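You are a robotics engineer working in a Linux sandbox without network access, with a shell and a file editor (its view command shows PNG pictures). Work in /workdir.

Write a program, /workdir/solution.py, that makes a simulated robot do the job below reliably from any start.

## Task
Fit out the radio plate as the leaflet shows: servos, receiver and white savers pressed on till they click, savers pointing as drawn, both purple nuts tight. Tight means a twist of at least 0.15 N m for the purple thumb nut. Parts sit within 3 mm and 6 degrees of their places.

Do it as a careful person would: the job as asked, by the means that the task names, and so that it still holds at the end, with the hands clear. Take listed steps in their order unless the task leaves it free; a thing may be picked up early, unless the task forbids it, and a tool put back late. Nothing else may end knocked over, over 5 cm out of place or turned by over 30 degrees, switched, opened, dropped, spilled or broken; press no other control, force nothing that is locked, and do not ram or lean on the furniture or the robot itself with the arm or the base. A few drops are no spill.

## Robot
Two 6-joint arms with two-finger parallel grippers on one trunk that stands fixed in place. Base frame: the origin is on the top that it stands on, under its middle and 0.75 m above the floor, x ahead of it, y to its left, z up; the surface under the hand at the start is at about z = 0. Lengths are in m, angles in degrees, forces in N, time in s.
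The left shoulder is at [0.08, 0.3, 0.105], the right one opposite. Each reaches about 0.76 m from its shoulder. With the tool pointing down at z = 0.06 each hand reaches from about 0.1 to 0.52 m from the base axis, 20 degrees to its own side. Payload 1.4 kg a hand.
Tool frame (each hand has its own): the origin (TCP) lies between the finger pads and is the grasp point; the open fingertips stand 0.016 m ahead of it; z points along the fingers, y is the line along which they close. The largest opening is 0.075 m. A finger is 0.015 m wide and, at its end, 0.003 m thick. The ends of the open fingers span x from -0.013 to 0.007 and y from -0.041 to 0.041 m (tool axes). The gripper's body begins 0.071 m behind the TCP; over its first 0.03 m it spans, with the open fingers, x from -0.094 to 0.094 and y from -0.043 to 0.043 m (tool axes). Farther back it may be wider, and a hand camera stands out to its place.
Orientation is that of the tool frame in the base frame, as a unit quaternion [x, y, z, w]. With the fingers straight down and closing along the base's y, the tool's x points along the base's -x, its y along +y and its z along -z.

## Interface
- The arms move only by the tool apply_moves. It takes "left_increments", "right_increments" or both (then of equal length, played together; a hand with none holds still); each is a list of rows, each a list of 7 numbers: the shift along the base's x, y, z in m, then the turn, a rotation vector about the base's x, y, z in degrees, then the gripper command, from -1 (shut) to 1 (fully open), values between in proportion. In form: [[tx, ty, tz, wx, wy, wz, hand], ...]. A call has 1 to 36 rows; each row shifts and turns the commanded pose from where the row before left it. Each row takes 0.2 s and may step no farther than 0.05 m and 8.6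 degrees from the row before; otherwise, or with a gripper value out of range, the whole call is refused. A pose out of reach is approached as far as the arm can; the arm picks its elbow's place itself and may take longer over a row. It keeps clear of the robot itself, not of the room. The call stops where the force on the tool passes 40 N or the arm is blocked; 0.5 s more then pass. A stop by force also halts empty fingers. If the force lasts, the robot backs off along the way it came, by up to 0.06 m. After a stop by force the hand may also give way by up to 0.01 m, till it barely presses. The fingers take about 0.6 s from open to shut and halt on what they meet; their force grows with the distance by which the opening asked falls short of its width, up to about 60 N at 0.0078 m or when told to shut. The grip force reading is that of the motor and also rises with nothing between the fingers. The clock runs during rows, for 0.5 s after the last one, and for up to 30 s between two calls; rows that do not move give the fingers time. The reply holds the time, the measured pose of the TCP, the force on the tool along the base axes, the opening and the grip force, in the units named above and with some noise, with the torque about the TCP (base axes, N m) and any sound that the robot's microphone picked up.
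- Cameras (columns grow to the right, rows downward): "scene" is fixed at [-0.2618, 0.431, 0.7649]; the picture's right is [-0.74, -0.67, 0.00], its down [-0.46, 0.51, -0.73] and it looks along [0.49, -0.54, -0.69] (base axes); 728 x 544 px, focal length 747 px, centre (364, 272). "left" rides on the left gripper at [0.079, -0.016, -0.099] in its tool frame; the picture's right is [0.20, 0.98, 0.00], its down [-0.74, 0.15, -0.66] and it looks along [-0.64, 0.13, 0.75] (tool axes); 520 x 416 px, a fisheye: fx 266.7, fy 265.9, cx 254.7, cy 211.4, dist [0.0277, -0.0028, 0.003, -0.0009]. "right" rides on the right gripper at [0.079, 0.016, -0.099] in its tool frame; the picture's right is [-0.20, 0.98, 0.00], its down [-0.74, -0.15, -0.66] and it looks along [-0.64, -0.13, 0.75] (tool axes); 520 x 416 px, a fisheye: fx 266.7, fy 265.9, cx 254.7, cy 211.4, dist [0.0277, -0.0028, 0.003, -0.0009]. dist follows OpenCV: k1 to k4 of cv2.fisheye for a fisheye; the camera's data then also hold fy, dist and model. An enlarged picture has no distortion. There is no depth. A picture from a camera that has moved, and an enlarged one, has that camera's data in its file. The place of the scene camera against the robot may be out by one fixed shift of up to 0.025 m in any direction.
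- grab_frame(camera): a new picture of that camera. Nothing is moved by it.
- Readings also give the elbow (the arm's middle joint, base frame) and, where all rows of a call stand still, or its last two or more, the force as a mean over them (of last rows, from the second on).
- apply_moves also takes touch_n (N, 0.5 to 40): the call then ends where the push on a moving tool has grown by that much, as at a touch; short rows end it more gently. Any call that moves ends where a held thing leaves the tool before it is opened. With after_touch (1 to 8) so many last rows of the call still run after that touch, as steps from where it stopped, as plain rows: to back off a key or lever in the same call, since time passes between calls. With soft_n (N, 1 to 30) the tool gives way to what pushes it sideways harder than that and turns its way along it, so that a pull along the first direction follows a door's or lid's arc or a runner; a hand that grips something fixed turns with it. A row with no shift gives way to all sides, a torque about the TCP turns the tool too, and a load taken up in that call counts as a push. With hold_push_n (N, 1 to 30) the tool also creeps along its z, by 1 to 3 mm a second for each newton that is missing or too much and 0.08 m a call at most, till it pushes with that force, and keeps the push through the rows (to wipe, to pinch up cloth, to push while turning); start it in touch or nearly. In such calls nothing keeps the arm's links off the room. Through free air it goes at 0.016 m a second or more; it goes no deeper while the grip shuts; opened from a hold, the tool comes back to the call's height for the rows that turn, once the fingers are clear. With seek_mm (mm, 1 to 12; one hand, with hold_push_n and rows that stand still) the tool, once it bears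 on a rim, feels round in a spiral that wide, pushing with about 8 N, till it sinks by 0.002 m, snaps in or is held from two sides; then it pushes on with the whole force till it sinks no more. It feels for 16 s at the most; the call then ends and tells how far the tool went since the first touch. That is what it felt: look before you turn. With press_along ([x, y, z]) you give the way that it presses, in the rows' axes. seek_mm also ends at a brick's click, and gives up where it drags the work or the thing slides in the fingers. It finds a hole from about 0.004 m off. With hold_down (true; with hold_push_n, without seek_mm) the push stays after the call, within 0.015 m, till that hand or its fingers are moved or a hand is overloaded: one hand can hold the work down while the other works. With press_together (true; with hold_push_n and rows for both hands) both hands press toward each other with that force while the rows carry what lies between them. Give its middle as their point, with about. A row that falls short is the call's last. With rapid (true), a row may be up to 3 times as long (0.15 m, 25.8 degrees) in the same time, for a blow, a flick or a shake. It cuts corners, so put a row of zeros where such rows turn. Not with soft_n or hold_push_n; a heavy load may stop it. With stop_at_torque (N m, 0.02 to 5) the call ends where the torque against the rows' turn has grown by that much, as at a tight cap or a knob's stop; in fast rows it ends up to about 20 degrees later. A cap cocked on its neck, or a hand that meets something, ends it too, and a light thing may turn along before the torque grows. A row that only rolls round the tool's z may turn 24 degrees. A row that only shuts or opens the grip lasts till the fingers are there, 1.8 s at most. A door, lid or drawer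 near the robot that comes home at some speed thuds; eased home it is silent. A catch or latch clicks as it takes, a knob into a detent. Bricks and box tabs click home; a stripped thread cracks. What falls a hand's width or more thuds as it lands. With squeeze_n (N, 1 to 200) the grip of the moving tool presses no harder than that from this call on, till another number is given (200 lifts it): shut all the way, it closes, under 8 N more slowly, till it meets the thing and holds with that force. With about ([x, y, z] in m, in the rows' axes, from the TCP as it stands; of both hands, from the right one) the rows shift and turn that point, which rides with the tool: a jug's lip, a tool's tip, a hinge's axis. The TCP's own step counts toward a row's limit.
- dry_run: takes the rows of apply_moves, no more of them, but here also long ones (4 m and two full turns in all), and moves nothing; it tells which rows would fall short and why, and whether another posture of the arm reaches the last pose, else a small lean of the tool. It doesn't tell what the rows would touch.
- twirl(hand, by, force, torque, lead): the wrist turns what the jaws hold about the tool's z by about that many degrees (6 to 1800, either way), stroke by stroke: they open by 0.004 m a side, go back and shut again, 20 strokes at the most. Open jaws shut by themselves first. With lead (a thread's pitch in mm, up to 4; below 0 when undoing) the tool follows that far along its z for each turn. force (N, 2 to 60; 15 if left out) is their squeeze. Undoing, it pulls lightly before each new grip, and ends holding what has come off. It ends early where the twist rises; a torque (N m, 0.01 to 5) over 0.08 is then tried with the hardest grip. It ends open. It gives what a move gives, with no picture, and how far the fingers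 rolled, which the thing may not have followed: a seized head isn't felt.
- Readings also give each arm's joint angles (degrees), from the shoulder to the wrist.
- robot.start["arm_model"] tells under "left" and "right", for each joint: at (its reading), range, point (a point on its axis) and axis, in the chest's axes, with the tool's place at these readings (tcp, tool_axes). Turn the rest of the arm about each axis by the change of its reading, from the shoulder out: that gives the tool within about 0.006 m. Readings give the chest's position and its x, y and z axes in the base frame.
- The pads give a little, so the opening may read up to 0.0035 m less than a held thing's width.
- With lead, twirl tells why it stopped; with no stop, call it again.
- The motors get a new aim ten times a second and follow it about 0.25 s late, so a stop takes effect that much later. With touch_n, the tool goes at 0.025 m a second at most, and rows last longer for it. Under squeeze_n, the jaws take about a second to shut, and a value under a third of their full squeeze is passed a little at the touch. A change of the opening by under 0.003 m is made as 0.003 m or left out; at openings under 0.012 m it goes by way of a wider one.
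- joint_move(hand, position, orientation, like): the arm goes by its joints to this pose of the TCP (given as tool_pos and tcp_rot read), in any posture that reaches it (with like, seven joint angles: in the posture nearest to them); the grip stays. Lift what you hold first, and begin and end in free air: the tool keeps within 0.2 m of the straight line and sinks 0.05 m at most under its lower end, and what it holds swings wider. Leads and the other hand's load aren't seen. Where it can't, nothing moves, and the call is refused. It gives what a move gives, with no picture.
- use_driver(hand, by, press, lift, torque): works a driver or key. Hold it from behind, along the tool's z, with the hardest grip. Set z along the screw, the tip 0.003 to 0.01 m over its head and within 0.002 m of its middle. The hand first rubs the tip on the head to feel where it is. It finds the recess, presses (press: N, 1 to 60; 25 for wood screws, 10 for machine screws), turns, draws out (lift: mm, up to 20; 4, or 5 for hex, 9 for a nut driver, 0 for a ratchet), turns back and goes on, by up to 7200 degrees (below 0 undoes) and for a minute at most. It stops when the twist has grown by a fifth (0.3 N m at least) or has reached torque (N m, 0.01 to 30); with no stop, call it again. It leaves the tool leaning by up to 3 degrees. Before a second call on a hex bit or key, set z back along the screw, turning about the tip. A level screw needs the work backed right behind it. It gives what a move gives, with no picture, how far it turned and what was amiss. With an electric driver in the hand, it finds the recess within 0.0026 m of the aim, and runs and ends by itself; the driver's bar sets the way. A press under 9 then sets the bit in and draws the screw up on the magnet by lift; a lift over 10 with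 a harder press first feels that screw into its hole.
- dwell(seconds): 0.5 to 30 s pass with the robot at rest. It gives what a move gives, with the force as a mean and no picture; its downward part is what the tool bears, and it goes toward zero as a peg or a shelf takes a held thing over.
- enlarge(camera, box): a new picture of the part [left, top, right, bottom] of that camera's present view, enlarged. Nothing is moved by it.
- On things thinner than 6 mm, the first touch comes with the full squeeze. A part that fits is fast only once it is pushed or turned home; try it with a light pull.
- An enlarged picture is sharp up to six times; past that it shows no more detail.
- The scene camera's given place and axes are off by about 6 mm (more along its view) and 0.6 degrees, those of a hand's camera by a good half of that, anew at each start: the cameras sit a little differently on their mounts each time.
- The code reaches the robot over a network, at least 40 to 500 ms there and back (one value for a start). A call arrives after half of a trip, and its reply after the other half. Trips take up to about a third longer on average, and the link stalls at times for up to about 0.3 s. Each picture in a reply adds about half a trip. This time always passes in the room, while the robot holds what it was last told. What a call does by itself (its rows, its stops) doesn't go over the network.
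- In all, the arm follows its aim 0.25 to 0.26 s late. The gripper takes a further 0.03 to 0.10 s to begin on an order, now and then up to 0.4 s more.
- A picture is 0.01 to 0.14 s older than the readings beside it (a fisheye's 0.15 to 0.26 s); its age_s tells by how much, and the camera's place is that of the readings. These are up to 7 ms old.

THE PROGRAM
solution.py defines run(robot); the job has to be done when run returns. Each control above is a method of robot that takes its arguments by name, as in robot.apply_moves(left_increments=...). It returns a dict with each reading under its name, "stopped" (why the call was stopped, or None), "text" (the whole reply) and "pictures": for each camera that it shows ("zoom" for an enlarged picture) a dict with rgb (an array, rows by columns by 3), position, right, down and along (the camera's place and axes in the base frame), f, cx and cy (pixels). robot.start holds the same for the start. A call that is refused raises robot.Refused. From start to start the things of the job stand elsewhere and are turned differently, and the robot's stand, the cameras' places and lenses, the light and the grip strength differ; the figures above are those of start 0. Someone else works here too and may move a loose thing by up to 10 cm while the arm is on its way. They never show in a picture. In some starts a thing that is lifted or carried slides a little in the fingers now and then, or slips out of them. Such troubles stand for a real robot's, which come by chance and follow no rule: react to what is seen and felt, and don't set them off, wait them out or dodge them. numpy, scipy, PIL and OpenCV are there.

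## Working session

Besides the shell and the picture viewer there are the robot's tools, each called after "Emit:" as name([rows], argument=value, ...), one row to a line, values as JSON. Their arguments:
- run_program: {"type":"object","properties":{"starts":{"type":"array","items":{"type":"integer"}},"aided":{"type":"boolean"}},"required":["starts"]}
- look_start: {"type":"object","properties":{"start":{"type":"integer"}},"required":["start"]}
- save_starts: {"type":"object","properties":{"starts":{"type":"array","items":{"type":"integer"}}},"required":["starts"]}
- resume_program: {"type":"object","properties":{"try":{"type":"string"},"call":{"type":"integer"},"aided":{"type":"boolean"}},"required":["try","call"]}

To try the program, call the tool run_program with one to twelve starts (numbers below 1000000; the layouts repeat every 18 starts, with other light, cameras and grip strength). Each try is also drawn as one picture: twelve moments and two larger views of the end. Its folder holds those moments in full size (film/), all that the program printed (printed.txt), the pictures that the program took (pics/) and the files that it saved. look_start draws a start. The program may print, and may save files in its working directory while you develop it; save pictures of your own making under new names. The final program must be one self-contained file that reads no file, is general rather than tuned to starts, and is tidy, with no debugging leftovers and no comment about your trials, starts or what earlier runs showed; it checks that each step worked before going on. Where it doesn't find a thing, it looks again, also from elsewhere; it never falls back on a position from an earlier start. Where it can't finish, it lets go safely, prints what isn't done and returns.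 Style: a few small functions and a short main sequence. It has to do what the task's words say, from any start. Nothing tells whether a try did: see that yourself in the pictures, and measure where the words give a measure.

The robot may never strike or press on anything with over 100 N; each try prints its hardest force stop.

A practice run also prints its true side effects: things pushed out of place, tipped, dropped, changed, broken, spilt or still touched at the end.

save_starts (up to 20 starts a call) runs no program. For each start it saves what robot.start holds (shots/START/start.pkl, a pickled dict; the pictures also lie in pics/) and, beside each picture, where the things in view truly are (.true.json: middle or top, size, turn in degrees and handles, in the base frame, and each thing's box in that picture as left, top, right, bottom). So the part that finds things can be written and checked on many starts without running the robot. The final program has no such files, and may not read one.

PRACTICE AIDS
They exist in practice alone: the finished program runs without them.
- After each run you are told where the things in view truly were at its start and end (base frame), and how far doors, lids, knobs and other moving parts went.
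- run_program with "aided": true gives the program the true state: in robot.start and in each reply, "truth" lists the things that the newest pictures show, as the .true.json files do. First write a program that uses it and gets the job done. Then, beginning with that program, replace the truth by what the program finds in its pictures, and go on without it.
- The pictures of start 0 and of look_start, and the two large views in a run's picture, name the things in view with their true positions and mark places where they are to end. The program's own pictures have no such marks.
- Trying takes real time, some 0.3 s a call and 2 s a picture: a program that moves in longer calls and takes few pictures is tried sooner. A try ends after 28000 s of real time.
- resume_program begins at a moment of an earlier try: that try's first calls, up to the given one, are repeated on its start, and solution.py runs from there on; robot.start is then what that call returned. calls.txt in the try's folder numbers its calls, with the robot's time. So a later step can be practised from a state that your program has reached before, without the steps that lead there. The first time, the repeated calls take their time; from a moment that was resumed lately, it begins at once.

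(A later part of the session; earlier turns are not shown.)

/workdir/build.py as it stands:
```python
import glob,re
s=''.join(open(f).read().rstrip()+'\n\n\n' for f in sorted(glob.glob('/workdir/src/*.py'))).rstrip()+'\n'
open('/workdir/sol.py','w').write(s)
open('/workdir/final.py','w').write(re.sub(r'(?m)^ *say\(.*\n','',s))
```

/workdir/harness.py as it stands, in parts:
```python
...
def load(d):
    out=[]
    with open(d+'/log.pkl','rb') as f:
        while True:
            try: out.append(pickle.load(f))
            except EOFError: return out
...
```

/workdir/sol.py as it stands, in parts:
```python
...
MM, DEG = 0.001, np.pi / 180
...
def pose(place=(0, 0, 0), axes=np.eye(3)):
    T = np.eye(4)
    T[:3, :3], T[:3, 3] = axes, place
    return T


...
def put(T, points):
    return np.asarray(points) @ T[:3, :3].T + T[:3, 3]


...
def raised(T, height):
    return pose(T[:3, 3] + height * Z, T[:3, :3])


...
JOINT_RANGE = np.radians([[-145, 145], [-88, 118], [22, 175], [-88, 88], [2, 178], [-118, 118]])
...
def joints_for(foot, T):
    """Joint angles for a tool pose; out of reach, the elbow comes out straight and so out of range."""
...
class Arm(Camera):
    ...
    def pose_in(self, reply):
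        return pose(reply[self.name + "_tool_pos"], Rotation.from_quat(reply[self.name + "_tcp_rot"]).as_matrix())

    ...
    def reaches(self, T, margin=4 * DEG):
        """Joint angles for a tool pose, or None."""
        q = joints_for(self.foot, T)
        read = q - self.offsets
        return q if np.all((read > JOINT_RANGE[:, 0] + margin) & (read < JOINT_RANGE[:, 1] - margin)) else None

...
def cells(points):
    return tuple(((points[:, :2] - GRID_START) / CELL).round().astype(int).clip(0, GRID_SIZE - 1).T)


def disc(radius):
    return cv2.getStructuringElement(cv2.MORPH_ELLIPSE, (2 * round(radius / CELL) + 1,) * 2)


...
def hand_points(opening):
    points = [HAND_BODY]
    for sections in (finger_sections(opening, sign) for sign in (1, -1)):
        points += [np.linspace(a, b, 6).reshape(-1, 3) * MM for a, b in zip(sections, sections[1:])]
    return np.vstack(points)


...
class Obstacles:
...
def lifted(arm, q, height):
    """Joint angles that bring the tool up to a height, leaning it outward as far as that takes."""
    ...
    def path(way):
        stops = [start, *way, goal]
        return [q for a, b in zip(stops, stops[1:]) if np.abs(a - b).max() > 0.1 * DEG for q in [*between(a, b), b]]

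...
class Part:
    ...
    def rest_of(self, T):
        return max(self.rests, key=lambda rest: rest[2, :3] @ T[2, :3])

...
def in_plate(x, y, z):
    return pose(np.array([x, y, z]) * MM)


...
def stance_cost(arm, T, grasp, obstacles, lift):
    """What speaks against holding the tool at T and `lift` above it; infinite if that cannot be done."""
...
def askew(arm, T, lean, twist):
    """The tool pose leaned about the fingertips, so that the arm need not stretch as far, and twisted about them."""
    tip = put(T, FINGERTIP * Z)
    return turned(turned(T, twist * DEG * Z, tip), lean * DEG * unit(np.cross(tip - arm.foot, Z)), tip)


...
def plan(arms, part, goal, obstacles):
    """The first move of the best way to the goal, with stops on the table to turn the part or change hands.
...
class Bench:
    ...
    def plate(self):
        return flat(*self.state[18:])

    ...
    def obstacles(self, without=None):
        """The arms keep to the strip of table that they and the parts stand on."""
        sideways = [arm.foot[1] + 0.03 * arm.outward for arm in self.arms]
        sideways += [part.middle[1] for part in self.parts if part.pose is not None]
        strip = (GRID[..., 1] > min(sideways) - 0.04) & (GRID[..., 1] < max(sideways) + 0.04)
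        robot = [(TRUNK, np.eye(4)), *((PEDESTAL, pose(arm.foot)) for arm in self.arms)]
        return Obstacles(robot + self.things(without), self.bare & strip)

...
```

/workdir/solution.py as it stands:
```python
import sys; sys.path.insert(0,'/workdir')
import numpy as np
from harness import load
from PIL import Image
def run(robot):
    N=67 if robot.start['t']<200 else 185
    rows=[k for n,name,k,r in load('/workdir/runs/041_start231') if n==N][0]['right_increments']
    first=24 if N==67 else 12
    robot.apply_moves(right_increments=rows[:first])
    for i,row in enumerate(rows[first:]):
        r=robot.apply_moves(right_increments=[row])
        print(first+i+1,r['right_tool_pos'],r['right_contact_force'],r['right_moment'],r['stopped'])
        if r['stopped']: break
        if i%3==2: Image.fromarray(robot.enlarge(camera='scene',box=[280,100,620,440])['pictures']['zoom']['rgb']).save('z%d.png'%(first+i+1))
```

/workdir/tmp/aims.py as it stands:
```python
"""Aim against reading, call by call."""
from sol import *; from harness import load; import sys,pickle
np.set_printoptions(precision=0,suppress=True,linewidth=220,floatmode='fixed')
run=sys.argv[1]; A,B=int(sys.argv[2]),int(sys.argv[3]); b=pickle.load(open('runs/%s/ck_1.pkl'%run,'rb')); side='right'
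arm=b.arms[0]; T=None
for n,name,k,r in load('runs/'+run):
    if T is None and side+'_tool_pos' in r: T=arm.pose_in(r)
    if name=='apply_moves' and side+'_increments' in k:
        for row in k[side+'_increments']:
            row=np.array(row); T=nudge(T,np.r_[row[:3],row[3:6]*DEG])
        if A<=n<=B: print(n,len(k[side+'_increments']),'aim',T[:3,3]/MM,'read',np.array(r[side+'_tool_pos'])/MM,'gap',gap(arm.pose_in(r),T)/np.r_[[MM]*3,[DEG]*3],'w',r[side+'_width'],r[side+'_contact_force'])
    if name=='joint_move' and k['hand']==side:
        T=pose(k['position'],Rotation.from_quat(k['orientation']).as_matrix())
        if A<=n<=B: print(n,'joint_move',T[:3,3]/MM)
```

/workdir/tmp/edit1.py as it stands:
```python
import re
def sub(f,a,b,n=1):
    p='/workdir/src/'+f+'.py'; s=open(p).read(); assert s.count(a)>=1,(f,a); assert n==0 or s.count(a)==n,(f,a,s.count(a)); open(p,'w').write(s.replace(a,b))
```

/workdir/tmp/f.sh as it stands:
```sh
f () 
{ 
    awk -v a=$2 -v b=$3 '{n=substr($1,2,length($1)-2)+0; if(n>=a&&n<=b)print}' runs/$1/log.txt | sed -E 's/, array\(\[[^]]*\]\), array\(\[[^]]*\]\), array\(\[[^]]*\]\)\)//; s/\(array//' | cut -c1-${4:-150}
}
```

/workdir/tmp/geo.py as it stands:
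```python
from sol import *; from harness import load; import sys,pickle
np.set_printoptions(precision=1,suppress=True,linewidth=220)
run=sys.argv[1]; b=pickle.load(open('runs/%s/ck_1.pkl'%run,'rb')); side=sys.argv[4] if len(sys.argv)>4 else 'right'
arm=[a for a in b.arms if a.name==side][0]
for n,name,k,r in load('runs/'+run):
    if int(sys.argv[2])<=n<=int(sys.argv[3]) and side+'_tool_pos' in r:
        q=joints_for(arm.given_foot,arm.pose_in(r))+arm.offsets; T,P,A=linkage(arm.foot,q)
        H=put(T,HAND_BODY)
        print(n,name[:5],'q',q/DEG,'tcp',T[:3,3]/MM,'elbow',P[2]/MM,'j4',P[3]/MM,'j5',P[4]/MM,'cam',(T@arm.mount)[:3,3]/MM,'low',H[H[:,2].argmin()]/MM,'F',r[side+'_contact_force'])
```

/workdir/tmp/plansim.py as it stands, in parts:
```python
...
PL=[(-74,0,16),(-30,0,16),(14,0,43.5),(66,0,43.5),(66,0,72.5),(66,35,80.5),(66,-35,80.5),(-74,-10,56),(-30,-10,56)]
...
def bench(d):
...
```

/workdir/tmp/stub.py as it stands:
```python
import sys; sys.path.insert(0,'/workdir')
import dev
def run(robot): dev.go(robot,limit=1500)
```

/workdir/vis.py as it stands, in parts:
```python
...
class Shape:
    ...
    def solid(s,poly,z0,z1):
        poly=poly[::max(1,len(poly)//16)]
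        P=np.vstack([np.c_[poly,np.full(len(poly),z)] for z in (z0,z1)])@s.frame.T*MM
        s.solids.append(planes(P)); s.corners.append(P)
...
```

```bash
cd /workdir/tmp; python3 - <<'EOF'
from edit1 import sub
sub('e_room','''        self.solid = np.where(self.known > 0, self.known, -0.008)
        self.near = cv2.dilate(self.known, disc(12 * MM)) + 12 * MM
''','''        self.solid = np.where(self.known > 0, self.known, -0.008)
        self.widened = cv2.dilate(self.known, disc(12 * MM))
''')
sub('e_room','''        """How deep the arm, with these points in the tool's frame, is in known things, and how risky it stands."""
''','''        """How deep the arm, with these points in the tool's frame, is in known things, and how risky it stands.

        Behind the fingertips the points are sparse, so things are widened there lest a stud slip between them."""
''')
sub('e_room','''        return (max((self.solid[at] - height).max(), 0.005 - room),
                (self.near[at] - height).clip(0).sum() / 0.2 + (unseen - height).clip(0, 0.15).sum() / 0.025
''','''        tops = np.where((points - T[:3, 3]) @ T[:3, 2] < -0.03, self.widened[at], self.solid[at])
        return (max((tops - height).max(), 0.005 - room),
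                (self.widened[at] + 0.012 - height).clip(0).sum() / 0.2 + (unseen - height).clip(0, 0.15).sum() / 0.025
''')
EOF
cd ..; grep -n "\.near" src/*; python3 build.py; cat tmp/ps1.txt tmp/ps2.txt | grep '|' | sort -n > tmp/ps_old.txt; ./py tmp/plansim.py $(head -9 tmp/all18.txt) > tmp/ps1.txt 2>&1 & ./py tmp/plansim.py $(tail -n +10 tmp/all18.txt) > tmp/ps2.txt 2>&1; wait; cat tmp/ps1.txt tmp/ps2.txt | sort -n > tmp/ps_new.txt; cat > tmp/psdiff.py <<'EOF'
import re
for a,b in zip(open('tmp/ps_old.txt'),open('tmp/ps_new.txt')):
    l=a.split()[0]; A=a.split(' ',1)[1].strip().split(' | '); B=b.split(' ',1)[1].strip().split(' | ')
    for k,(x,y) in enumerate(zip(A,B)):
        if x!=y: print(l,k,x,'  ->  ',y)
EOF
python3 tmp/psdiff.py
```

```text
0 0 r54/-45(2,2)>r20/0(1,0)   ->   r54/-40(2,2)>r20/0(1,0)
0 1 r54/-40(2,2)>r20/0(0,1)   ->   r40/0(0,0)>r54/-45(2,1)>r20/0(0,1)
1 1 r54/40(3,2)>r20/0(0,3)   ->   r40/0(0,0)>r54/-40(2,2)>r20/0(0,3)
1 6 r24/0(0,1) st168   ->   r24/0(0,1) st150
1 8 r15/0(0,2)   ->   l15/0(2,2)
5 0 r43/24(4,1)>r54/-45(2,2)>r20/0(0,0)   ->   r43/24(4,1)>r54/-40(2,3)>r20/0(0,0)
11 4 r18/0+0,-10(6,1)>r18/0(1,1)   ->   l18/0+10,0(10,3)>r18/0(1,1)
12 1 r54/-40(2,2)>r20/0(0,1)   ->   r54/-30(1,1)>r54/-45(2,2)>r20/0(0,1)
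13 0 r54/-45(2,3)>r20/0(0,0)   ->   r54/-40(2,2)>r20/-12(0,0)
15 0 r54/-45(2,2)>r20/0(0,2)   ->   r54/-45(2,2)>r20/0(1,2)
17 0 r54/-40(2,2)>r20/0(0,0)   ->   r40/-12(0,0)>r54/-45(2,1)>r20/0(0,0)
```

```bash
cd /workdir; cat > tmp/p9.py <<'EOF'
import sys; sys.path.insert(0,'tmp')
from plansim import *
for a in sys.argv[1:]:
    d,k=a.split(':'); k=int(k); b=bench('runs/'+d)
    for p,pl in zip(b.parts[:k],PL): p.place=in_plate(*pl)
    p=b.parts[k]; o=b.obstacles(p); print(d,p.name,p.middle/MM)
    for arm in b.arms:
      for g in p.grasps:
        T=p.pose@g.pose
        if g.rest is p.rest_of(p.pose) and abs(g.tilt)>=40 and arm.reaches(T) is not None:
            hp=hand_points(g.opening); P=put(T,hp); tops=np.where(hp[:,2]<-.03,o.widened[cells(P)],o.solid[cells(P)]); dd=tops-P[:,2]; i=dd.argmax()
            print('  ',arm.name,g.tilt,'depth %.0f'%(dd[i]/MM),hp[i]/MM,P[i]/MM,'old %.0f'%((o.solid[cells(P)]-P[:,2]).max()/MM),'cost %.0f'%stance_cost(arm,T,g,o,.03))
EOF
./py tmp/p9.py 038_start90:1 038_start73:1 037_start84:1 037_start89:0
```

```text
038_start90 red servo [170.  66.  10.]
   right -40 depth 16 [100.  30. -94.] [201. -86.  26.] old -10 cost inf
   right -45 depth 29 [100.  30. -94.] [201. -87.  13.] old -10 cost inf
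   left -40 depth -10 [ 5. 35. 16.] [202.  80.   2.] old -10 cost 11
   left -45 depth -10 [ 5. 35. 16.] [202.  79.   2.] old -10 cost 30
038_start73 red servo [ 195. -209.   10.]
   right 40 depth -11 [-7. 38. 16.] [ 167. -235.    2.] old -11 cost 2
   right 45 depth -3 [-94. -45. -71.] [144. -89.   3.] old -11 cost 91
   right -40 depth -10 [ 5. 35. 16.] [ 221. -185.    2.] old -10 cost 4
   right 40 depth 17 [-51.  52. -34.] [ 284. -229.   12.] old -5 cost inf
   right 45 depth 23 [-64.  56. -46.] [ 300. -239.    6.] old 6 cost inf
   left -40 depth -10 [ 5. 35. 16.] [ 221. -185.    2.] old -10 cost 5
   left -45 depth -10 [ 5. 35. 16.] [ 221. -185.    2.] old -10 cost 5
037_start84 red servo [321.  80.  10.]
   right -40 depth 3 [100.  30. -94.] [348. -74.  26.] old -10 cost 58
   right -45 depth 16 [100.  30. -94.] [348. -75.  13.] old 0 cost inf
   right 40 depth 16 [-94. -45. -71.] [326. -60.  13.] old 16 cost inf
   right 45 depth 26 [-94. -45. -71.] [326. -60.   3.] old 26 cost inf
   left -40 depth -10 [ 5. 35. 16.] [354.  92.   2.] old -10 cost 8
   left -45 depth -10 [ 5. 35. 16.] [354.  91.   2.] old -10 cost 9
037_start89 blue servo [427. -30.  10.]
   right -40 depth 16 [100.  30. -94.] [ 371. -176.   26.] old -4 cost inf
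   right -45 depth 29 [100.  30. -94.] [ 371. -177.   13.] old 11 cost inf
   left 40 depth -11 [-7. 38. 16.] [390. -24.   2.] old -11 cost 5
   left 45 depth -3 [-94. -45. -71.] [492.  82.   3.] old -11 cost 7
   left -40 depth -10 [ 5. 35. 16.] [461. -37.   2.] old -10 cost 4
   left -45 depth -10 [ 5. 35. 16.] [461. -37.   2.] old -10 cost 4
```

```bash
cd /workdir; cp tmp/stub.py solution.py; . tmp/f.sh; f 041_start219 772 800 200; echo; f 041_start221 690 712 200; echo; f 041_start224 628 655 200; echo; f 041_start220 706 730 300
```

```text
[772] twist 1 0.42
[773] twist 2 0.55
[774] NUT 0.035 2289 True
[776] CHECKPOINT 9
[776] STEP 10 t 1844.1
[777] PLAN white saver right 12 [0. 0.] None
[779] loose white saver 0.78 0.78 [-0.  0. -0. -0.  0.  0.]
[779] see_loose score 0.78/227 [432.3  51.7  10.6] 1.1s
[782] SETBACK the grasp missed
[782] SETBACK the grasp missed
[789] PLAN white saver left -12 [0. 0.] [202.1  87.9   0. ]
[791] loose white saver 0.78 0.78 [ 0.1  0.1 -0.2 -0.  -0.  -0. ]
[791] see_loose score 0.78/228 [430.5  52.8   4.4] 1.1s
[799] see_held score 0.58/185 [1.6 0.1 0.6 0.4 1.2 1.6] 1.8s

[691] see_plate score 0.81/142 ([-0.5, -0.7,  0.3, -0.2,  0.1, -0. ]) 1.3s
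[692] placed [ 0.1 -0.   1.6  0.1 -0.7  0. ] 0.9944582941247154
[692] see_placed score 0.81/142  3.2s
[692] CHECKPOINT 10
[692] STEP 11 t 1793.8
[693] PLAN white saver left -24 [0. 0.] [152.9  95.9   0. ]
[696] loose white saver 0.76 0.76 [ 0. -0. -0. -0.  0. -0.]
[696] see_loose score 0.76/227 [510.8 143.8   5.6] 1.1s
[701] SETBACK the grasp missed
[701] SETBACK the grasp missed
[707] PLAN white saver left -24 [0. 0.] [152.9  95.9   0. ]
[709] loose white saver 0.75 0.75 [-0. -0.  0. -0.  0. -0.]
[709] see_loose score 0.75/230 [511.3 144.7   6.7] 1.2s

[629] see_plate score 0.76/139 ([-0.4, -0.5,  0.5, -0.1,  0.4, -0. ]) 1.2s
[630] placed [-0.2 -1.   1.5  0.3  0.1  0.3] 0.7475106916094101
[630] see_placed score 0.76/139  3.1s
[630] CHECKPOINT 10
[630] STEP 11 t 1407.2
[631] PLAN white saver right -12 [0. 0.] None
[633] loose white saver 0.76 0.56 [-0.   0.   0.1 -0.3 -0.5 -6.1]
[633] see_loose score 0.76/201 [ 424.5 -340.1    4.8] 1.3s
[639] see_held score 0.62/134 FAILED 2.4s
[639] SETBACK it is not in the fingers as it should be
[639] SETBACK it is not in the fingers as it should be
[645] see_held score 0.67/89 [-1.2 -0.3 -0.2  0.4 -0.4 -1.7] 1.5s
[651] PLAN white saver right 0 [0. 0.] None
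[653] loose white saver 0.72 0.72 [0. 0. 0. 0. 0. 0.]
[653] see_loose score 0.72/229 [239.6 -21.1  10.7] 1.3s

[707]   >> apply_moves heard: snap
[707] press 12 [-0.   0.3 -0.9  0.   0.   0. ] [1.8, -0.4, 12.6]
[710] see_plate score 0.82/143 ([ 0.2, -0.4,  0.7, -0. , -0.1, -0. ]) 1.4s
[711] placed [-0.1  0.1  1.8  0.4 -0.4 -0.1] 1.0058330071863744
[711] see_placed score 0.82/143  3.8s
[711] CHECKPOINT 10
[711] STEP 11 t 1516.8
[712] PLAN white saver left 0 [0. 0.] None
[715] SETBACK a move was cut short
[715] SETBACK a move was cut short
[722] PLAN white saver left 12 [0. 0.] None
[724] loose white saver 0.76 0.76 [ 0.  0.  0. -0.  0. -0.]
[724] see_loose score 0.76/230 [440.9  62.9   4. ] 1.7s
```

```bash
cd /workdir; ./py tmp/geo.py 041_start219 778 784 right | cut -c1-140; ./py tmp/geo.py 041_start221 694 703 left | cut -c1-140; ./py tmp/geo.py 041_start220 712 717 left | cut -c1-140; cat > tmp/w.py <<'EOF'
from harness import load; import sys
for n,name,k,r in load('runs/'+sys.argv[1]):
    if int(sys.argv[2])<=n<=int(sys.argv[3]) and 'left_width' in r: print(n,name,[ (s,len(k[s])) for s in k if 'incr' in s],r['left_width'],r['right_width'],r['left_contact_force'],r['right_contact_force'],[ (t['centre'],t['yaw'],t['tilt']) for t in r.get('truth',[]) if 'saver' in t['name']])
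EOF
./py tmp/w.py 041_start219 778 784; ./py tmp/w.py 041_start221 696 703
```

```text
778 apply q [  52.4   47.9   53.5   72.3  100.9 -113.1] tcp [433.3  65.6  58.4] elbow [ 197.5 -124.2  274.6] j4 [351.2  75.5 284.9] j5 [356.
780 apply q [  52.4   47.7   57.9   69.6  100.7 -113.4] tcp [429.4  60.7  39.6] elbow [ 197.3 -124.8  275.3] j4 [351.1  74.9 267.2] j5 [354.
781 apply q [  52.5   48.2   58.8   67.7  101.1 -113.4] tcp [431.3  63.5  32.3] elbow [ 197.9 -123.2  273.5] j4 [351.1  76.7 259.1] j5 [355.
782 apply q [  52.7   48.1   59.1   67.4  101.7 -113.3] tcp [431.8  63.4  32.7] elbow [ 197.2 -123.1  273.9] j4 [349.9  77.1 258.7] j5 [354.
783 apply q [  52.7   48.1   59.1   67.4  101.7 -113.4] tcp [431.7  63.6  32.8] elbow [ 197.1 -123.1  273.9] j4 [349.8  77.1 258.8] j5 [354.
784 joint q [  52.6   48.1   59.1   67.5  101.7 -113.3] tcp [431.9  63.2  33.3] elbow [ 197.2 -123.3  274.1] j4 [350.   76.8 259.3] j5 [354.
694 apply q [  0.3 -12.7  95.1  78.2  90.7  -3.9] tcp [295.4 296.3 213.2] elbow [ 22.2 299.8 362.6] j4 [257.1 301.  454.4] j5 [281.6 301.1 3
695 apply q [-19.3  37.1  74.   48.5  88.   -7.5] tcp [505.6 143.7  42.6] elbow [229.2 240.6 315.5] j4 [465.2 157.7 283.2] j5 [489.5 149.2 2
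697 apply q [-19.6  37.1  76.1  44.9  88.3  -7.4] tcp [509.3 139.1  34.8] elbow [228.9 239.8 315.5] j4 [463.2 156.2 274.1] j5 [489.2 147.  2
698 apply q [-19.6  37.   77.   45.   88.2  -7.3] tcp [505.1 141.1  30.9] elbow [228.6 239.9 315.8] j4 [462.4 156.6 271. ] j5 [487.4 147.6 2
699 apply q [-19.6  37.2  76.4  45.3  88.3  -7.5] tcp [506.5 140.   32.5] elbow [229.2 239.7 315.3] j4 [463.3 156.3 272.4] j5 [488.5 147.3 2
700 apply q [-19.5  37.5  77.9  41.6  88.5  -7.3] tcp [513.5 137.9  25.4] elbow [230.3 239.6 314.4] j4 [463.2 157.1 263.7] j5 [490.5 147.4 1
701 apply q [-19.4  37.6  78.   41.4  88.5  -7.1] tcp [513.9 138.7  24. ] elbow [230.8 239.7 314.2] j4 [463.5 157.5 262.3] j5 [490.8 147.9 1
702 apply q [-19.4  37.6  78.   41.4  88.5  -7.1] tcp [513.9 138.7  23.9] elbow [230.8 239.7 314.1] j4 [463.5 157.5 262.2] j5 [490.8 147.9 1
703 apply q [-19.5  37.6  78.2  41.   88.5  -7.1] tcp [514.5 138.2  23.7] elbow [230.6 239.7 314.3] j4 [463.2 157.5 261.8] j5 [490.8 147.8 1
713 apply q [  0.9 -13.9  92.5  75.   91.7  -0.9] tcp [312.1 298.5 233.7] elbow [ 16.4 299.3 361.2] j4 [244.7 302.9 468.5] j5 [277.6 303.4 4
714 apply q [-37.2  34.7  72.1  70.7  92.  112.5] tcp [438.8  55.7  67.8] elbow [195.6 196.9 322. ] j4 [396.1  44.5 308.5] j5 [398.7  42.6 2
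715 apply q [-37.2  34.7  72.1  70.5  92.  112.7] tcp [439.6  55.2  67.6] elbow [195.7 196.9 321.9] j4 [396.3  44.6 308.2] j5 [399.   42.5 2
716 apply q [-37.2  34.6  72.4  70.2  92.  112.7] tcp [439.6  55.   67.6] elbow [195.3 197.1 322.3] j4 [395.7  44.7 308.1] j5 [398.6  42.5 2
717 apply q [-37.2  34.8  72.1  70.5  92.  112.8] tcp [439.6  54.9  67.6] elbow [195.8 196.8 321.9] j4 [396.3  44.3 308.2] j5 [399.   42.3 2
778 apply_moves [('right_increments', 20)] 0.075 0.031 [-0.5, -0.1, 0.8] [-0.9, -2.2, -0.2] [([0.408, -0.158, 0.006], -132.0, 0), ([0.428, 0.047, 0.006], 0.0, 0)]
780 apply_moves [('right_increments', 11)] 0.075 0.031 [-0.4, -0.5, 0.6] [2.3, 1.7, 2.1] [([0.408, -0.158, 0.006], -132.0, 0), ([0.428, 0.047, 0.006], 0.0, 0)]
781 apply_moves [('right_increments', 8)] 0.075 0.031 [0.0, 0.2, -0.4] [0.3, 0.8, 1.4] [([0.408, -0.158, 0.006], -132.0, 0), ([0.428, 0.047, 0.006], 0.0, 0)]
782 apply_moves [('right_increments', 3)] 0.075 0.0 [-0.4, 0.0, -0.2] [-0.1, -0.2, 2.6] [([0.408, -0.158, 0.006], -132.0, 0), ([0.432, 0.048, 0.006], -2.0, 0)]
783 apply_moves [('right_increments', 3)] 0.075 0.012 [-0.4, 0.7, 0.0] [0.4, -0.8, 1.1] [([0.408, -0.158, 0.006], -132.0, 0), ([0.432, 0.048, 0.006], -2.0, 0)]
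784 joint_move [] 0.075 0.012 [-0.5, 0.2, -0.9] [0.3, -1.0, 0.2] [([0.408, -0.158, 0.006], -132.0, 0), ([0.432, 0.048, 0.006], -2.0, 0)]
697 apply_moves [('left_increments', 11)] 0.0311 0.0218 [0.7, -1.0, 3.5] [0.5, 1.1, -1.3] [([0.508, 0.143, 0.006], -149.0, 0), ([0.284, -0.188, 0.062], -7.0, 0)]
698 apply_moves [('left_increments', 11)] 0.0311 0.0218 [-0.5, 0.2, 3.1] [0.5, 1.6, -1.1] [([0.508, 0.143, 0.006], -149.0, 0), ([0.284, -0.188, 0.062], -7.0, 0)]
699 apply_moves [('left_increments', 12)] 0.0311 0.0218 [-1.7, 0.5, 2.2] [0.4, 0.0, -1.3] [([0.508, 0.143, 0.006], -149.0, 0), ([0.284, -0.188, 0.062], -7.0, 0)]
700 apply_moves [('left_increments', 9)] 0.0311 0.0218 [-2.1, 0.3, 5.0] [-0.1, 1.4, -0.7] [([0.508, 0.143, 0.006], -149.0, 0), ([0.284, -0.188, 0.062], -7.0, 0)]
701 apply_moves [('left_increments', 3)] 0.0 0.0218 [0.5, -0.3, 5.6] [0.8, 1.2, -1.6] [([0.508, 0.142, 0.006], -149.0, 0), ([0.284, -0.188, 0.062], -7.0, 0)]
702 apply_moves [('right_increments', 3)] 0.0 0.0337 [-1.3, -1.7, 7.0] [0.6, 1.3, -1.0] [([0.508, 0.142, 0.006], -149.0, 0), ([0.284, -0.188, 0.062], -7.0, 0)]
703 apply_moves [('left_increments', 3)] 0.0118 0.0337 [0.5, -1.2, 6.0] [0.7, -0.3, 0.2] [([0.509, 0.143, 0.006], -149.0, 1), ([0.284, -0.188, 0.062], -7.0, 0)]
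```

```bash
cd /workdir; ./py tmp/w.py 041_start220 712 717; sed -i "s/side='right'$/side=sys.argv[4] if len(sys.argv)>4 else 'right'/; s/arm=b.arms\[0\]; T=None/arm=b.arms[side=='left']; T=None/" tmp/aims.py; ./py tmp/aims.py 041_start220 712 730 left; ./py - <<'EOF'
from harness import load
for n,name,k,r in load('runs/041_start220'):
    if n in (714,715): print(r['text'])
EOF
cat runs/041_start220/printed.txt; grep -n "radio plate" -m1 runs/041_start220/log.txt | head -2; grep "find_plate" runs/041_start220/log.txt
```

```text
713 apply_moves [('right_increments', 17)] 0.069 0.0219 [-0.4, -0.1, 0.6] [-1.5, 0.8, -3.2] [([0.444, 0.062, 0.006], 45.0, 0), ([0.135, -0.158, 0.062], 0.0, 0)]
714 apply_moves [('left_increments', 36)] 0.031 0.0219 [-4.6, 3.6, -1.2] [-2.3, 1.0, -3.6] [([0.444, 0.062, 0.006], 45.0, 0), ([0.135, -0.158, 0.062], 0.0, 0)]
715 apply_moves [('left_increments', 2)] 0.031 0.0219 [-4.0, 2.4, -1.0] [-1.9, 1.1, -2.8] [([0.444, 0.062, 0.006], 45.0, 0), ([0.135, -0.158, 0.062], 0.0, 0)]
716 apply_moves [('right_increments', 3)] 0.031 0.0338 [-2.1, 2.3, -0.1] [-1.8, 1.1, -3.5] [([0.444, 0.062, 0.006], 45.0, 0), ([0.135, -0.158, 0.062], 0.0, 0)]
717 apply_moves [('left_increments', 3)] 0.0429 0.0338 [-5.5, 3.6, -1.4] [-2.9, 1.3, -4.3] [([0.444, 0.062, 0.006], 45.0, 0), ([0.135, -0.158, 0.062], 0.0, 0)]
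714 36 aim [442.  51.  59.] read [439.  56.  68.] gap [ 4. -4. -9. -0. -1. -1.] w 0.031 [-4.6, 3.6, -1.2]
715 2 aim [442.  51.  59.] read [440.  55.  68.] gap [ 3. -4. -8. -0. -1. -1.] w 0.031 [-4.0, 2.4, -1.0]
717 3 aim [442.  51.  59.] read [440.  55.  68.] gap [ 3. -3. -8. -0. -1. -1.] w 0.0429 [-5.5, 3.6, -1.4]
718 joint_move [440.  55.  68.]
719 9 aim [440.  55. 110.] read [440.  56. 100.] gap [ 0. -1. 11. -1. -1. -0.] w 0.0429 [-1.6, 1.5, -3.4]
720 36 aim [313. 294. 223.] read [314. 293. 224.] gap [-1.  1. -1. -1. -1.  1.] w 0.0429 [2.6, -0.8, 2.1]
721 2 aim [313. 294. 223.] read [314. 293. 224.] gap [-1.  1. -1. -1. -1.  1.] w 0.0429 [2.6, -1.4, 2.6]
723 36 aim [439.  49.  54.] read [433.  54.  56.] gap [ 6. -5. -2.  0. -1. -1.] w 0.031 [-4.0, 5.5, -0.5]
725 11 aim [432.  64.  26.] read [433.  61.  40.] gap [ -1.   4. -14.   1.   2.   0.] w 0.031 [-0.4, -0.1, 1.9]
726 11 aim [432.  66.  23.] read [432.  61.  36.] gap [ -1.   5. -13.   1.   1.  -0.] w 0.031 [0.1, -0.5, 2.0]
727 12 aim [432.  67.  23.] read [433.  63.  37.] gap [ -1.   4. -14.   1.   1.  -0.] w 0.031 [-0.6, -0.7, 2.2]
728 9 aim [431.  66.   8.] read [433.  63.  22.] gap [ -1.   3. -13.   1.   1.  -0.] w 0.031 [1.2, -1.3, 1.4]
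729 3 aim [431.  66.   8.] read [433.  63.  22.] gap [ -1.   3. -13.   1.   1.  -0.] w 0.0135 [-0.1, 0.3, 3.7]
730 9 aim [436.  62.  67.] read [432.  64.  50.] gap [ 3. -2. 17. -2. -1. -0.] w 0.0135 [0.9, -1.4, -1.6]
t: 1530.6
left_tool_pos: [0.4388, 0.0557, 0.0678]
left_tcp_rot: [0.965, 0.261, -0.001, 0.028]
left_contact_force: [-4.6, 3.6, -1.2]
left_mean force: [-5.04, 3.84, -1.69]
left_moment: [-0.01, 0.06, 0.06]
left_width: 0.031
left_finger_force: 0.1
left_joint angles: [37.2, 34.7, 0.0, 72.2, 70.6, 88.0, -112.5]
left_elbow: [0.1959, 0.1969, 0.322]
right_tool_pos: [0.2923, -0.3053, 0.2109]
right_tcp_rot: [-0.019, 0.989, -0.007, 0.149]
right_contact_force: [-2.3, 1.0, -3.6]
right_mean force: [-1.81, 0.8, -2.93]
right_moment: [-0.06, -0.02, -0.05]
right_width: 0.0219
right_finger_force: 0.1
right_joint angles: [-0.5, -11.4, 0.0, 94.3, 79.9, 90.3, -2.8]
right_elbow: [0.0279, -0.3001, 0.3641]
left joints allow a turn about the tool's z of: [0.0, -240.0]
chest position: [-0.0001, -0.0001, 0.105]
chest axes: [[1.0, 0.0, 0.0], [0.0, 1.0, 0.0], [0.0, 0.0, 1.0]]
t: 1531.7
left_tool_pos: [0.4396, 0.0552, 0.0676]
left_tcp_rot: [0.965, 0.259, 0.0, 0.029]
left_contact_force: [-4.0, 2.4, -1.0]
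left_mean force: [-2.86, 2.36, -0.26]
left_moment: [0.04, 0.02, 0.05]
left_width: 0.031
left_finger_force: 0.0
left_joint angles: [37.2, 34.7, 0.0, 72.2, 70.4, 88.0, -112.7]
left_elbow: [0.1959, 0.1969, 0.322]
right_tool_pos: [0.2924, -0.3053, 0.211]
right_tcp_rot: [-0.019, 0.988, -0.007, 0.15]
right_contact_force: [-1.9, 1.1, -2.8]
right_mean force: [-1.79, 0.66, -2.8]
right_moment: [-0.05, -0.09, -0.05]
right_width: 0.0219
right_finger_force: 0.0
right_joint angles: [-0.6, -11.4, 0.0, 94.3, 79.9, 90.3, -2.8]
right_elbow: [0.0279, -0.3001, 0.3641]
left joints allow a turn about the tool's z of: [0.0, -240.0]
chest position: [-0.0001, -0.0001, 0.105]
chest axes: [[1.0, 0.0, 0.0], [0.0, 1.0, 0.0], [0.0, 0.0, 1.0]]
Setback with the speed servo: it does not lie as it did.
Setback with the speed servo: it is not in the fingers as it should be.
Setback with the speed servo: it does not lie as it did.
Setback with the speed saver: a move was cut short.
The radio plate is fitted out.
[3] find_plate score 0.75/489 [ 214.1 -143.     1.1] 14.7s
```

```bash
cd /workdir; cat > tmp/t220.py <<'EOF'
from sol import *; import sol; from harness import load; import sys,pickle
np.set_printoptions(precision=1,suppress=True,linewidth=220)
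b=pickle.load(open('runs/041_start220/ck_10.pkl','rb')); arm=b.arms[1]; p=b.parts[-1]
print(arm.calibrated,arm.offsets/DEG,arm.joints/DEG,arm.command/DEG,arm.joint_play/DEG,JOINT_RANGE.T/DEG)
a,g,sl,stop=plan(b.arms,p,b.plate@in_plate(-30,-10,56),b.obstacles(p))
T=raised(askew(a,p.pose@g.pose,*sl),.03); goal=a.reaches(T,margin=DEG); print(a.name,g.tilt,goal/DEG,lifted(a,goal,0)/DEG,T[:3,3]/MM)
for n,name,k,r in load('runs/041_start220'):
    if n==715: print((joints_for(arm.given_foot,arm.pose_in(r))+arm.offsets)/DEG)
EOF
./py tmp/t220.py
```

```text
True [ 0.   0.6  0.6  1.  -2.   2. ] [  0.7 -13.   94.7  75.4  90.2   0.7] [  1.2 -13.4  93.8  76.   89.4   1.4] [[-0.4 -1.4 -1.2 -0.2 -0.7 -0.6]
 [ 1.2  0.1  1.   0.9  1.5  1.4]] [[-145.  -88.   22.  -88.    2. -118.]
 [ 145.  118.  175.   88.  178.  118.]]
left 0 [-37.2  35.4  75.8  68.8  90.  114. ] [-37.2  35.4  75.8  68.8  90.  114. ] [437.3  62.3  50.5]
[-37.2  35.3  72.8  71.5  90.  114.7]
```

```bash
cd /workdir; . tmp/f.sh; f 041_start219 205 345 170 | grep -v "see_plate\|see_held" | head -70
```

```text
[210] OFF green re [ 0.8  0.1 61.   1.3  0.5  0.1] F [1.5, 1.6, 2.2] de 0.0
[214] OFF green re [ 0.4 -0.2  9.  -0.3 -0.8  0.1] F [0.5, -0.9, 1.6] de 0.0
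[217] OFF green re [ 0.   0.2  4.   0.1 -0.2 -0. ] F [-2.9, -0.7, 8.3] de 0.0
[223] OFF green re [-0.4  0.4  9.6 -0.3  0.   0.3] F [0.6, -0.3, 1.9] de -2.4
[226] OFF green re [-0.   1.2  6.1  0.3  0.1  0.1] F [-2.8, -0.9, 10.1] de -2.4
[231] OFF green re [-0.1 -0.1  8.3 -0.4 -0.7 -0.1] F [1.0, -0.3, 1.4] de -2.4
[234] OFF green re [ 0.4  1.5  6.6  0.9 -0.6  0.1] F [-2.2, 0.5, 9.1] de -2.4
[240] OFF green re [-0.  -0.6  8.5 -0.7 -0.4 -0.3] F [0.9, -2.0, 1.8] de -2.4
[243] OFF green re [ 0.3  1.4  6.2  0.5 -0.1 -0.4] F [-1.3, -0.3, 9.3] de -2.4
[247] OFF green re [ 0.7 -0.   8.3 -0.3  0.   0.2] F [1.4, -0.9, 2.2] de -2.4
[250] OFF green re [ 0.3  1.1  6.1  0.4 -0.1 -0.1] F [-2.1, 0.7, 10.9] de -2.4
[256] OFF green re [ 0.7  0.5  8.3 -0.4 -0.2  0.2] F [0.9, -0.2, 2.7] de -2.4
[259] OFF green re [ 0.3  0.4  9.  -0.2 -0.2  0.1] F [1.5, -1.2, 1.9] de -2.4
[262] OFF green re [-0.1  1.2  6.1  0.3 -0.1 -0. ] F [-3.0, 0.0, 10.6] de -2.4
[267] OFF green re [-0.9 -0.2  8.5 -0.2 -0.3  0. ] F [1.3, -2.3, 2.3] de -2.4
[270] OFF green re [-0.1  1.2  6.3  0.7 -0.3 -0.1] F [-1.3, -0.9, 9.3] de -2.4
[275] OFF green re [ 0.1 -1.   8.4 -0.5 -0.4  0. ] F [-0.7, -0.4, 3.2] de -2.4
[278] OFF green re [ 0.1  1.2  6.2  0.4 -0.3 -0.1] F [-2.2, -1.2, 8.0] de -2.4
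[282] OFF green re [ 0.8 -0.2  8.3 -0.4 -0.1  0.1] F [0.7, 0.1, 1.7] de -2.4
[285] OFF green re [ 0.5  1.4  6.4  0.3 -0.1 -0. ] F [-2.7, 0.0, 9.0] de -2.4
[294] OFF green re [ 0.6  3.1  9.9  0.3  1.  -0.4] F [0.1, 0.1, 4.6] de -2.4
[302] OFF green re [ 0.5  3.  10.   0.1  0.2 -0.2] F [-2.4, -0.7, 9.1] de -2.4
[310] OFF green re [-0.4  4.4  9.4 -1.3 -1.   0.7] F [0.7, -0.8, 2.1] de -2.4
[318] OFF green re [ 0.7  5.2 10.5  0.   0.1 -0.1] F [0.0, -1.2, 1.4] de -2.4
[321] OFF green re [-0.1 12.2  9.2  2.3  0.2 -0.3] F [-1.2, 0.6, 8.9] de -2.4
[328] SETBACK something is in the way
[328] SETBACK something is in the way
[341] PLAN green receiver right 0 [0. 0.] None
[343] loose green receiver 0.79 0.79 [ 0. -0. -0.  0.  0.  0.]
[343] see_loose score 0.79/250 [ 362.  -241.9    9.1] 1.9s
```

```bash
cd /workdir; for f in runs/03[6-8]_start*/log.txt runs/04[01]_start*/log.txt; do echo -n "$(basename $(dirname $f)): "; grep -E "OFF green|SETBACK|heard|press" $f | awk '/OFF green/{p=1} /STEP/{p=0} p' | awk '/OFF green/{ s=$0; sub(/.*re \[/,"",s); split(s,a,/[] ,[]+/); i=(a[1]=="")?1:0; fz=$0; sub(/\] de.*/,"",fz); sub(/.*, /,"",fz); if (a[3+i]<30 && n++<6) printf("(%s,%s,%s|%s) ",a[1+i],a[2+i],a[3+i],fz)} /snap/{ printf("SNAP"); exit}'; echo; done | cut -c1-170
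```

```text
037_start73: (-0.8,-0.7,9.1|1.6) (-0.,-0.5,9.5|1.3) (-0.1,-0.1,1.9|5.7) SNAP
037_start74: (0.7,-0.6,9.|1.9) (0.2,0.3,8.9|1.5) (-0.4,-0.2,1.5|5.6) SNAP
037_start77: (0.2,-2.7,8.6|1.6) (0.,-0.,9.|2.4) (-0.1,0.4,1.4|3.8) SNAP
037_start80: (-1.,-1.,10.2|1.4) (0.7,0.1,9.|1.2) (-0.1,-0.1,1.6|1.1) SNAP
037_start82: (0.7,-1.2,7.8|0.6) (-0.1,-0.7,7.6|1.8) (-0.6,-0.,1.8|4.1) SNAP
037_start83: (-0.3,-0.4,9.2|1.3) (-0.5,-0.6,8.7|0.4) (-0.,0.4,2.8|1.2) SNAP
037_start84: (1.2,-0.2,7.4|1.6) (0.1,0.7,10.5|2.0) (0.1,0.2,1.2|8.0) SNAP
037_start85: 
037_start86: (1.,-0.1,7.8|1.9) (0.1,0.1,9.|0.8) (-0.2,-0.6,5.3|8.1) (0.2,0.5,8.7|0.7) (0.1,-0.,5.3|7.4) (-0.1,0.,9.1|1.5) SNAP
037_start87: (2.2,-1.2,10.1|1.0) (-0.4,0.6,8.7|1.8) (-0.1,-0.1,1.4|4.7) SNAP
037_start88: (0.2,1.3,9.7|1.3) (-0.2,-0.1,8.2|2.4) (0.2,-0.4,2.4|5.9) SNAP
037_start89: (0.1,0.4,9.1|2.0) (0.2,0.3,5.9|8.3) (0.4,-0.6,8.3|1.7) (0.2,-0.4,2.|5.0) SNAP
038_start73: (-0.6,-0.7,9.8|1.8) (0.2,-0.3,8.7|1.5) (0.1,0.2,2.|3.9) SNAP
038_start80: (-1.8,0.2,8.6|1.9) (0.8,-0.5,10.3|1.9) (0.2,-0.3,1.6|6.0) SNAP
038_start82: (0.7,-0.3,8.1|1.5) (-0.4,-0.,1.6|7.3) SNAP
038_start85: (-0.1,0.3,10.4|1.9) (-0.2,0.,2.|6.9) SNAP
038_start86: (1.4,-0.1,8.7|2.0) (-0.5,0.2,8.9|1.9) (-0.4,-0.1,1.7|4.8) SNAP
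038_start87: (1.9,-0.4,10.|1.4) (-0.5,-0.3,9.|0.9) (-0.2,-1.4,6.|9.9) (0.,-0.2,9.|2.5) (-0.,0.2,1.2|5.8) (0.1,0.1,1.3|9.1) SNAP
038_start90: (1.,-0.2,8.8|2.0) (0.,0.3,8.1|2.1) (0.5,-0.5,5.1|8.3) (0.1,-0.1,9.|1.3) (-0.1,-0.,1.4|4.7) SNAP
038_start93: (0.,0.9,9.|2.2) (-0.2,-0.3,9.1|1.3) (0.2,-0.5,5.5|10.4) (-0.2,0.2,10.|0.8) (0.2,0.1,5.4|8.3) (-0.3,-0.2,10.|1.1) SNAP
038_start94: (-0.5,-0.7,8.5|2.1) (-0.3,-0.5,8.6|1.9) (-0.9,-0.4,5.5|9.6) (0.9,-0.2,9.5|1.3) (0.2,-0.2,9.7|1.1) (-0.7,-0.2,1.8|5.5) SNAP
038_start96: (1.4,0.8,9.2|1.2) (0.8,-0.3,8.1|2.3) (-0.4,-0.4,1.5|2.5) SNAP
038_start97: (0.5,0.,9.4|2.0) (0.2,-0.3,2.1|5.4) SNAP
038_start99: (0.7,0.7,9.9|2.6) (0.2,1.,10.5|1.3) (0.,-0.3,10.9|2.0) (1.5,-0.3,8.9|2.6) (-0.2,0.3,10.3|2.2) (0.3,-0.,1.6|5.3) SNAP
041_start206: (-1.3,0.4,9.5|2.2) (-0.1,0.,8.8|1.5) (0.3,0.4,2.4|6.0) SNAP
041_start208: (0.6,-1.5,9.4|2.1) (-0.3,0.3,7.8|2.0) (-0.2,-0.2,1.3|7.8) SNAP
041_start209: (-0.4,0.6,11.2|0.6) (-0.1,0.1,2.6|1.2) SNAP
041_start214: (0.2,0.9,9.2|1.6) (0.1,-0.3,8.4|1.6) (0.4,0.,2.1|7.6) SNAP
041_start219: (0.4,-0.2,9.|1.6) (0.,0.2,4.|8.3) (-0.4,0.4,9.6|1.9) (-0.,1.2,6.1|10.1) (-0.1,-0.1,8.3|1.4) (0.4,1.5,6.6|9.1) SNAP
041_start220: (0.3,-1.,8.1|1.5) (-0.3,-0.1,9.2|1.8) (-0.6,0.8,5.|8.0) (0.5,0.5,8.7|2.1) (0.1,0.2,1.|3.5) SNAP
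041_start221: (-0.1,-2.5,9.4|1.7) (0.,-0.5,8.5|1.8) (-0.4,-0.2,5.4|7.0) (-0.3,0.5,8.2|0.8) (-0.3,0.7,5.1|8.6) (0.6,-0.2,7.4|1.6) SNAP
041_start223: (0.6,-0.6,8.1|1.4) (0.2,0.9,8.7|1.9) (-0.4,-0.3,1.4|4.4) SNAP
041_start224: (-0.7,-0.8,11.1|2.1) (0.1,-0.2,9.|1.1) (0.,-0.1,1.6|5.4) SNAP
041_start225: (1.6,0.7,9.6|1.5) (-0.3,-0.,8.9|2.8) (-0.5,-0.3,5.5|7.6) (0.3,-0.,8.8|1.0) (1.4,-0.,6.7|10.6) (-0.3,-0.1,8.7|2.4) SNAP
041_start229: (1.,0.7,9.4|1.5) (0.2,0.5,7.3|1.9) (0.2,-0.,2.1|5.1) SNAP
041_start231: (2.5,-0.3,8.8|2.0) (-0.1,0.3,8.6|2.3) (-0.,-0.3,1.7|5.1) SNAP
```

```bash
cd /workdir; . tmp/f.sh; f 041_start219 178 228 170 | cut -c1-120; ls runs/041_start219/ov | awk -F_ '$1>=205 && $1<=226'
```

```text
[180] see_held score 0.68/264 [-0.   0.  -0.1 -0.1 -0.2 -0.2] 1.5s
[181] see_plate score 0.71/318 ([ 0.2,  0.3, -0.3, -0. , -0. ,  0.1]) 1.9s
[181] OFF red serv [ 1.5  0.3 28.  -0.   0.1 -0.2] F [0.2, -1.4, 0.7] de 0.0
[186] see_held score 0.69/264 [-0.   0.   0.  -0.1 -0.   0. ] 1.4s
[187] see_plate score 0.71/317 ([-0.1,  0. , -0.4, -0.1, -0. ,  0. ]) 1.9s
[187] OFF red serv [-0.4  0.2 29.1 -0.   0.2  0.1] F [0.0, -1.2, 0.8] de 0.0
[189] see_held score 0.70/205 [ 0.9  0.3 -0.8 -0.1  0.4  0. ] 1.9s
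[190] see_plate score 0.72/306 ([ 0.1,  0.2, -0.2, -0.1, -0. ,  0. ]) 11.2s
[190] OFF red serv [-0.5 -0.6 20.8 -0.3  0.1  0.1] F [0.0, -1.3, 1.3] de 0.0
[192]   >> apply_moves heard: snap
[192] press 12 [ 0.5 -0.2 -1.1 -0.  -0.1 -0.1] [-0.7, -1.1, 7.1]
[194] CHECKPOINT 3
[194] STEP 4 t 428.9
[195] PLAN green receiver right 12 [0. 0.] None
[197] loose green receiver 0.77 0.77 [ 0.  0.  0.  0. -0. -0.]
[197] see_loose score 0.77/250 [485.6   3.2  10.5] 1.7s
[207] see_held score 0.83/186 [ 1.7 -0.1 -6.1  1.  -0.1  0.1] 2.4s
[209] see_held score 0.80/185 [-0.1  0.   0.2 -0.4  0.1 -0.1] 1.9s
[210] see_plate score 0.77/323 ([-1.5,  1.8, -0.3,  0.5,  0.5,  0. ]) 1.8s
[210] OFF green re [ 0.8  0.1 61.   1.3  0.5  0.1] F [1.5, 1.6, 2.2] de 0.0
[213] see_held score 0.73/185 [-0.   0.   0.1 -0.1  0.2 -0. ] 1.8s
[214] see_plate score 0.73/286 ([-0.7,  1.2,  0.1,  0.3,  0.2, -0.1]) 2.2s
[214] OFF green re [ 0.4 -0.2  9.  -0.3 -0.8  0.1] F [0.5, -0.9, 1.6] de 0.0
[216] see_held score 0.80/144 [ 0.2 -0.1 -0.1  0.3  0.4  0.2] 2.3s
[217] see_plate score 0.72/278 ([-0.4,  0.7, -0.3,  0.3,  0.2, -0. ]) 2.6s
[217] OFF green re [ 0.   0.2  4.   0.1 -0.2 -0. ] F [-2.9, -0.7, 8.3] de 0.0
[222] see_held score 0.74/185 [-0.2  0.1  0.1 -0.5 -0.3 -0.2] 2.2s
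[223] see_plate score 0.72/282 ([-0.3,  0.7,  0.1,  0.3,  0.1, -0. ]) 2.2s
[223] OFF green re [-0.4  0.4  9.6 -0.3  0.   0.3] F [0.6, -0.3, 1.9] de -2.4
[225] see_held score 0.80/144 [ 0.2 -0.1 -0.2  0.3  0.3  0.1] 4.6s
[226] see_plate score 0.73/278 ([-0.4,  0.5, -0. ,  0.2,  0.2,  0. ]) 1.3s
[226] OFF green re [-0.   1.2  6.1  0.3  0.1  0.1] F [-2.8, -0.9, 10.1] de -2.4
0207_see_held.jpg
0209_see_held.jpg
0210_see_plate.jpg
0213_see_held.jpg
0214_see_plate.jpg
0216_see_held.jpg
0217_see_plate.jpg
0222_see_held.jpg
0223_see_plate.jpg
0225_see_held.jpg
0226_see_plate.jpg
```

```bash
cd /workdir; ./py tmp/geo.py 041_start219 196 206 right | cut -c1-75; ./py tmp/aims.py 041_start219 196 206; grep "see_plate" runs/041_start219/log.txt | sed -n '6p;14p;20p' | cut -c1-260
```

```text
196 apply q [  44.3   56.6   35.8   84.1  101.6 -100.6] tcp [483.9   6.7  6
198 apply q [  44.4   56.3   41.7   79.9  101.5 -100.7] tcp [481.    5.8  4
199 apply q [  44.3   56.2   40.9   80.3  101.5 -100.6] tcp [482.4   5.8  4
200 apply q [  44.1   56.1   42.2   79.6  101.7 -100.6] tcp [482.2   2.8  4
201 apply q [  44.1   56.6   40.4   81.2  101.7 -100.8] tcp [482.4   2.4  4
202 apply q [  44.1   56.6   40.    80.7  101.7 -100.8] tcp [485.2   4.6  4
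203 apply q [  44.3   57.1   41.3   80.1  101.9 -100.6] tcp [482.1   4.   3
204 apply q [  44.3   56.9   44.4   76.9  102.  -100.4] tcp [483.3   4.6  2
205 apply q [  44.3   56.9   44.4   76.9  102.  -100.4] tcp [483.2   4.6  2
206 apply q [  44.3   57.5   35.5   84.8  102.  -100.4] tcp [482.7   3.7  5
196 26 aim [476.   4.  60.] read [478.   4.  66.] gap [-3.  1. -6. -2.  1.  1.] w 0.042 [-3.9, -3.0, -0.2]
198 11 aim [473.   4.  36.] read [475.   2.  42.] gap [-2.  2. -5. -1. -0. -0.] w 0.042 [1.0, -0.7, 2.0]
199 12 aim [474.   3.  36.] read [476.   2.  46.] gap [ -2.   1. -10.  -1.  -0.  -0.] w 0.042 [1.4, 1.2, 1.7]
200 12 aim [475.   2.  35.] read [476.  -1.  41.] gap [-1.  3. -6. -1. -0. -0.] w 0.042 [-2.6, -5.2, -0.8]
201 12 aim [475.   2.  33.] read [476.  -1.  45.] gap [ -2.   3. -11.  -1.  -0.  -0.] w 0.042 [-2.9, -2.8, 0.4]
202 12 aim [475.   2.  32.] read [479.   1.  47.] gap [ -4.   1. -15.  -2.   0.  -0.] w 0.042 [1.5, 0.3, 2.1]
203 12 aim [474.   3.  30.] read [476.   0.  37.] gap [-2.  2. -7. -1. -0. -0.] w 0.042 [-5.3, -6.0, -0.6]
204 6 aim [478.   4.  41.] read [477.   1.  25.] gap [ 1.  3. 16.  1. -2. -0.] w 0.042 [6.4, 5.2, 0.6]
205 3 aim [478.   4.  41.] read [477.   1.  25.] gap [ 1.  3. 16.  1. -2. -0.] w 0.025 [3.6, 3.3, 0.0]
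206 9 aim [476.   2.  52.] read [477.   0.  60.] gap [-1.  1. -8. -1.  1.  0.] w 0.025 [-6.1, -6.2, -2.6]
[22] see_plate score 0.75/481 (array([-0.2, -0.5,  0.6, -0.2, -0.1,  0.1]), array([ 258.9, -187.6, -111. ]), array([-0.2, -0. , -1.7,  2.6, -0.2, -4.8]), array([ 5.9,  4.7, -7.4])) 2.4s
[128] see_plate score 0.77/491 (array([ 1.8,  1.2,  1.4,  0.1, -0.3,  0.4]), array([ 259.7, -186.5, -111. ]), array([-0.2, -0.5,  2.2, -0.9, -2.1, -3.2]), array([ 0.8, -1. ,  4.4])) 1.8s
[187] see_plate score 0.71/317 (array([-0.1,  0. , -0.4, -0.1, -0. ,  0. ]), array([ 259.6, -186.9, -111. ]), array([-0.2,  0. , -0.9,  1.7, -0.2, -4.6]), array([ 5.9,  4.7, -3.9])) 1.9s
```

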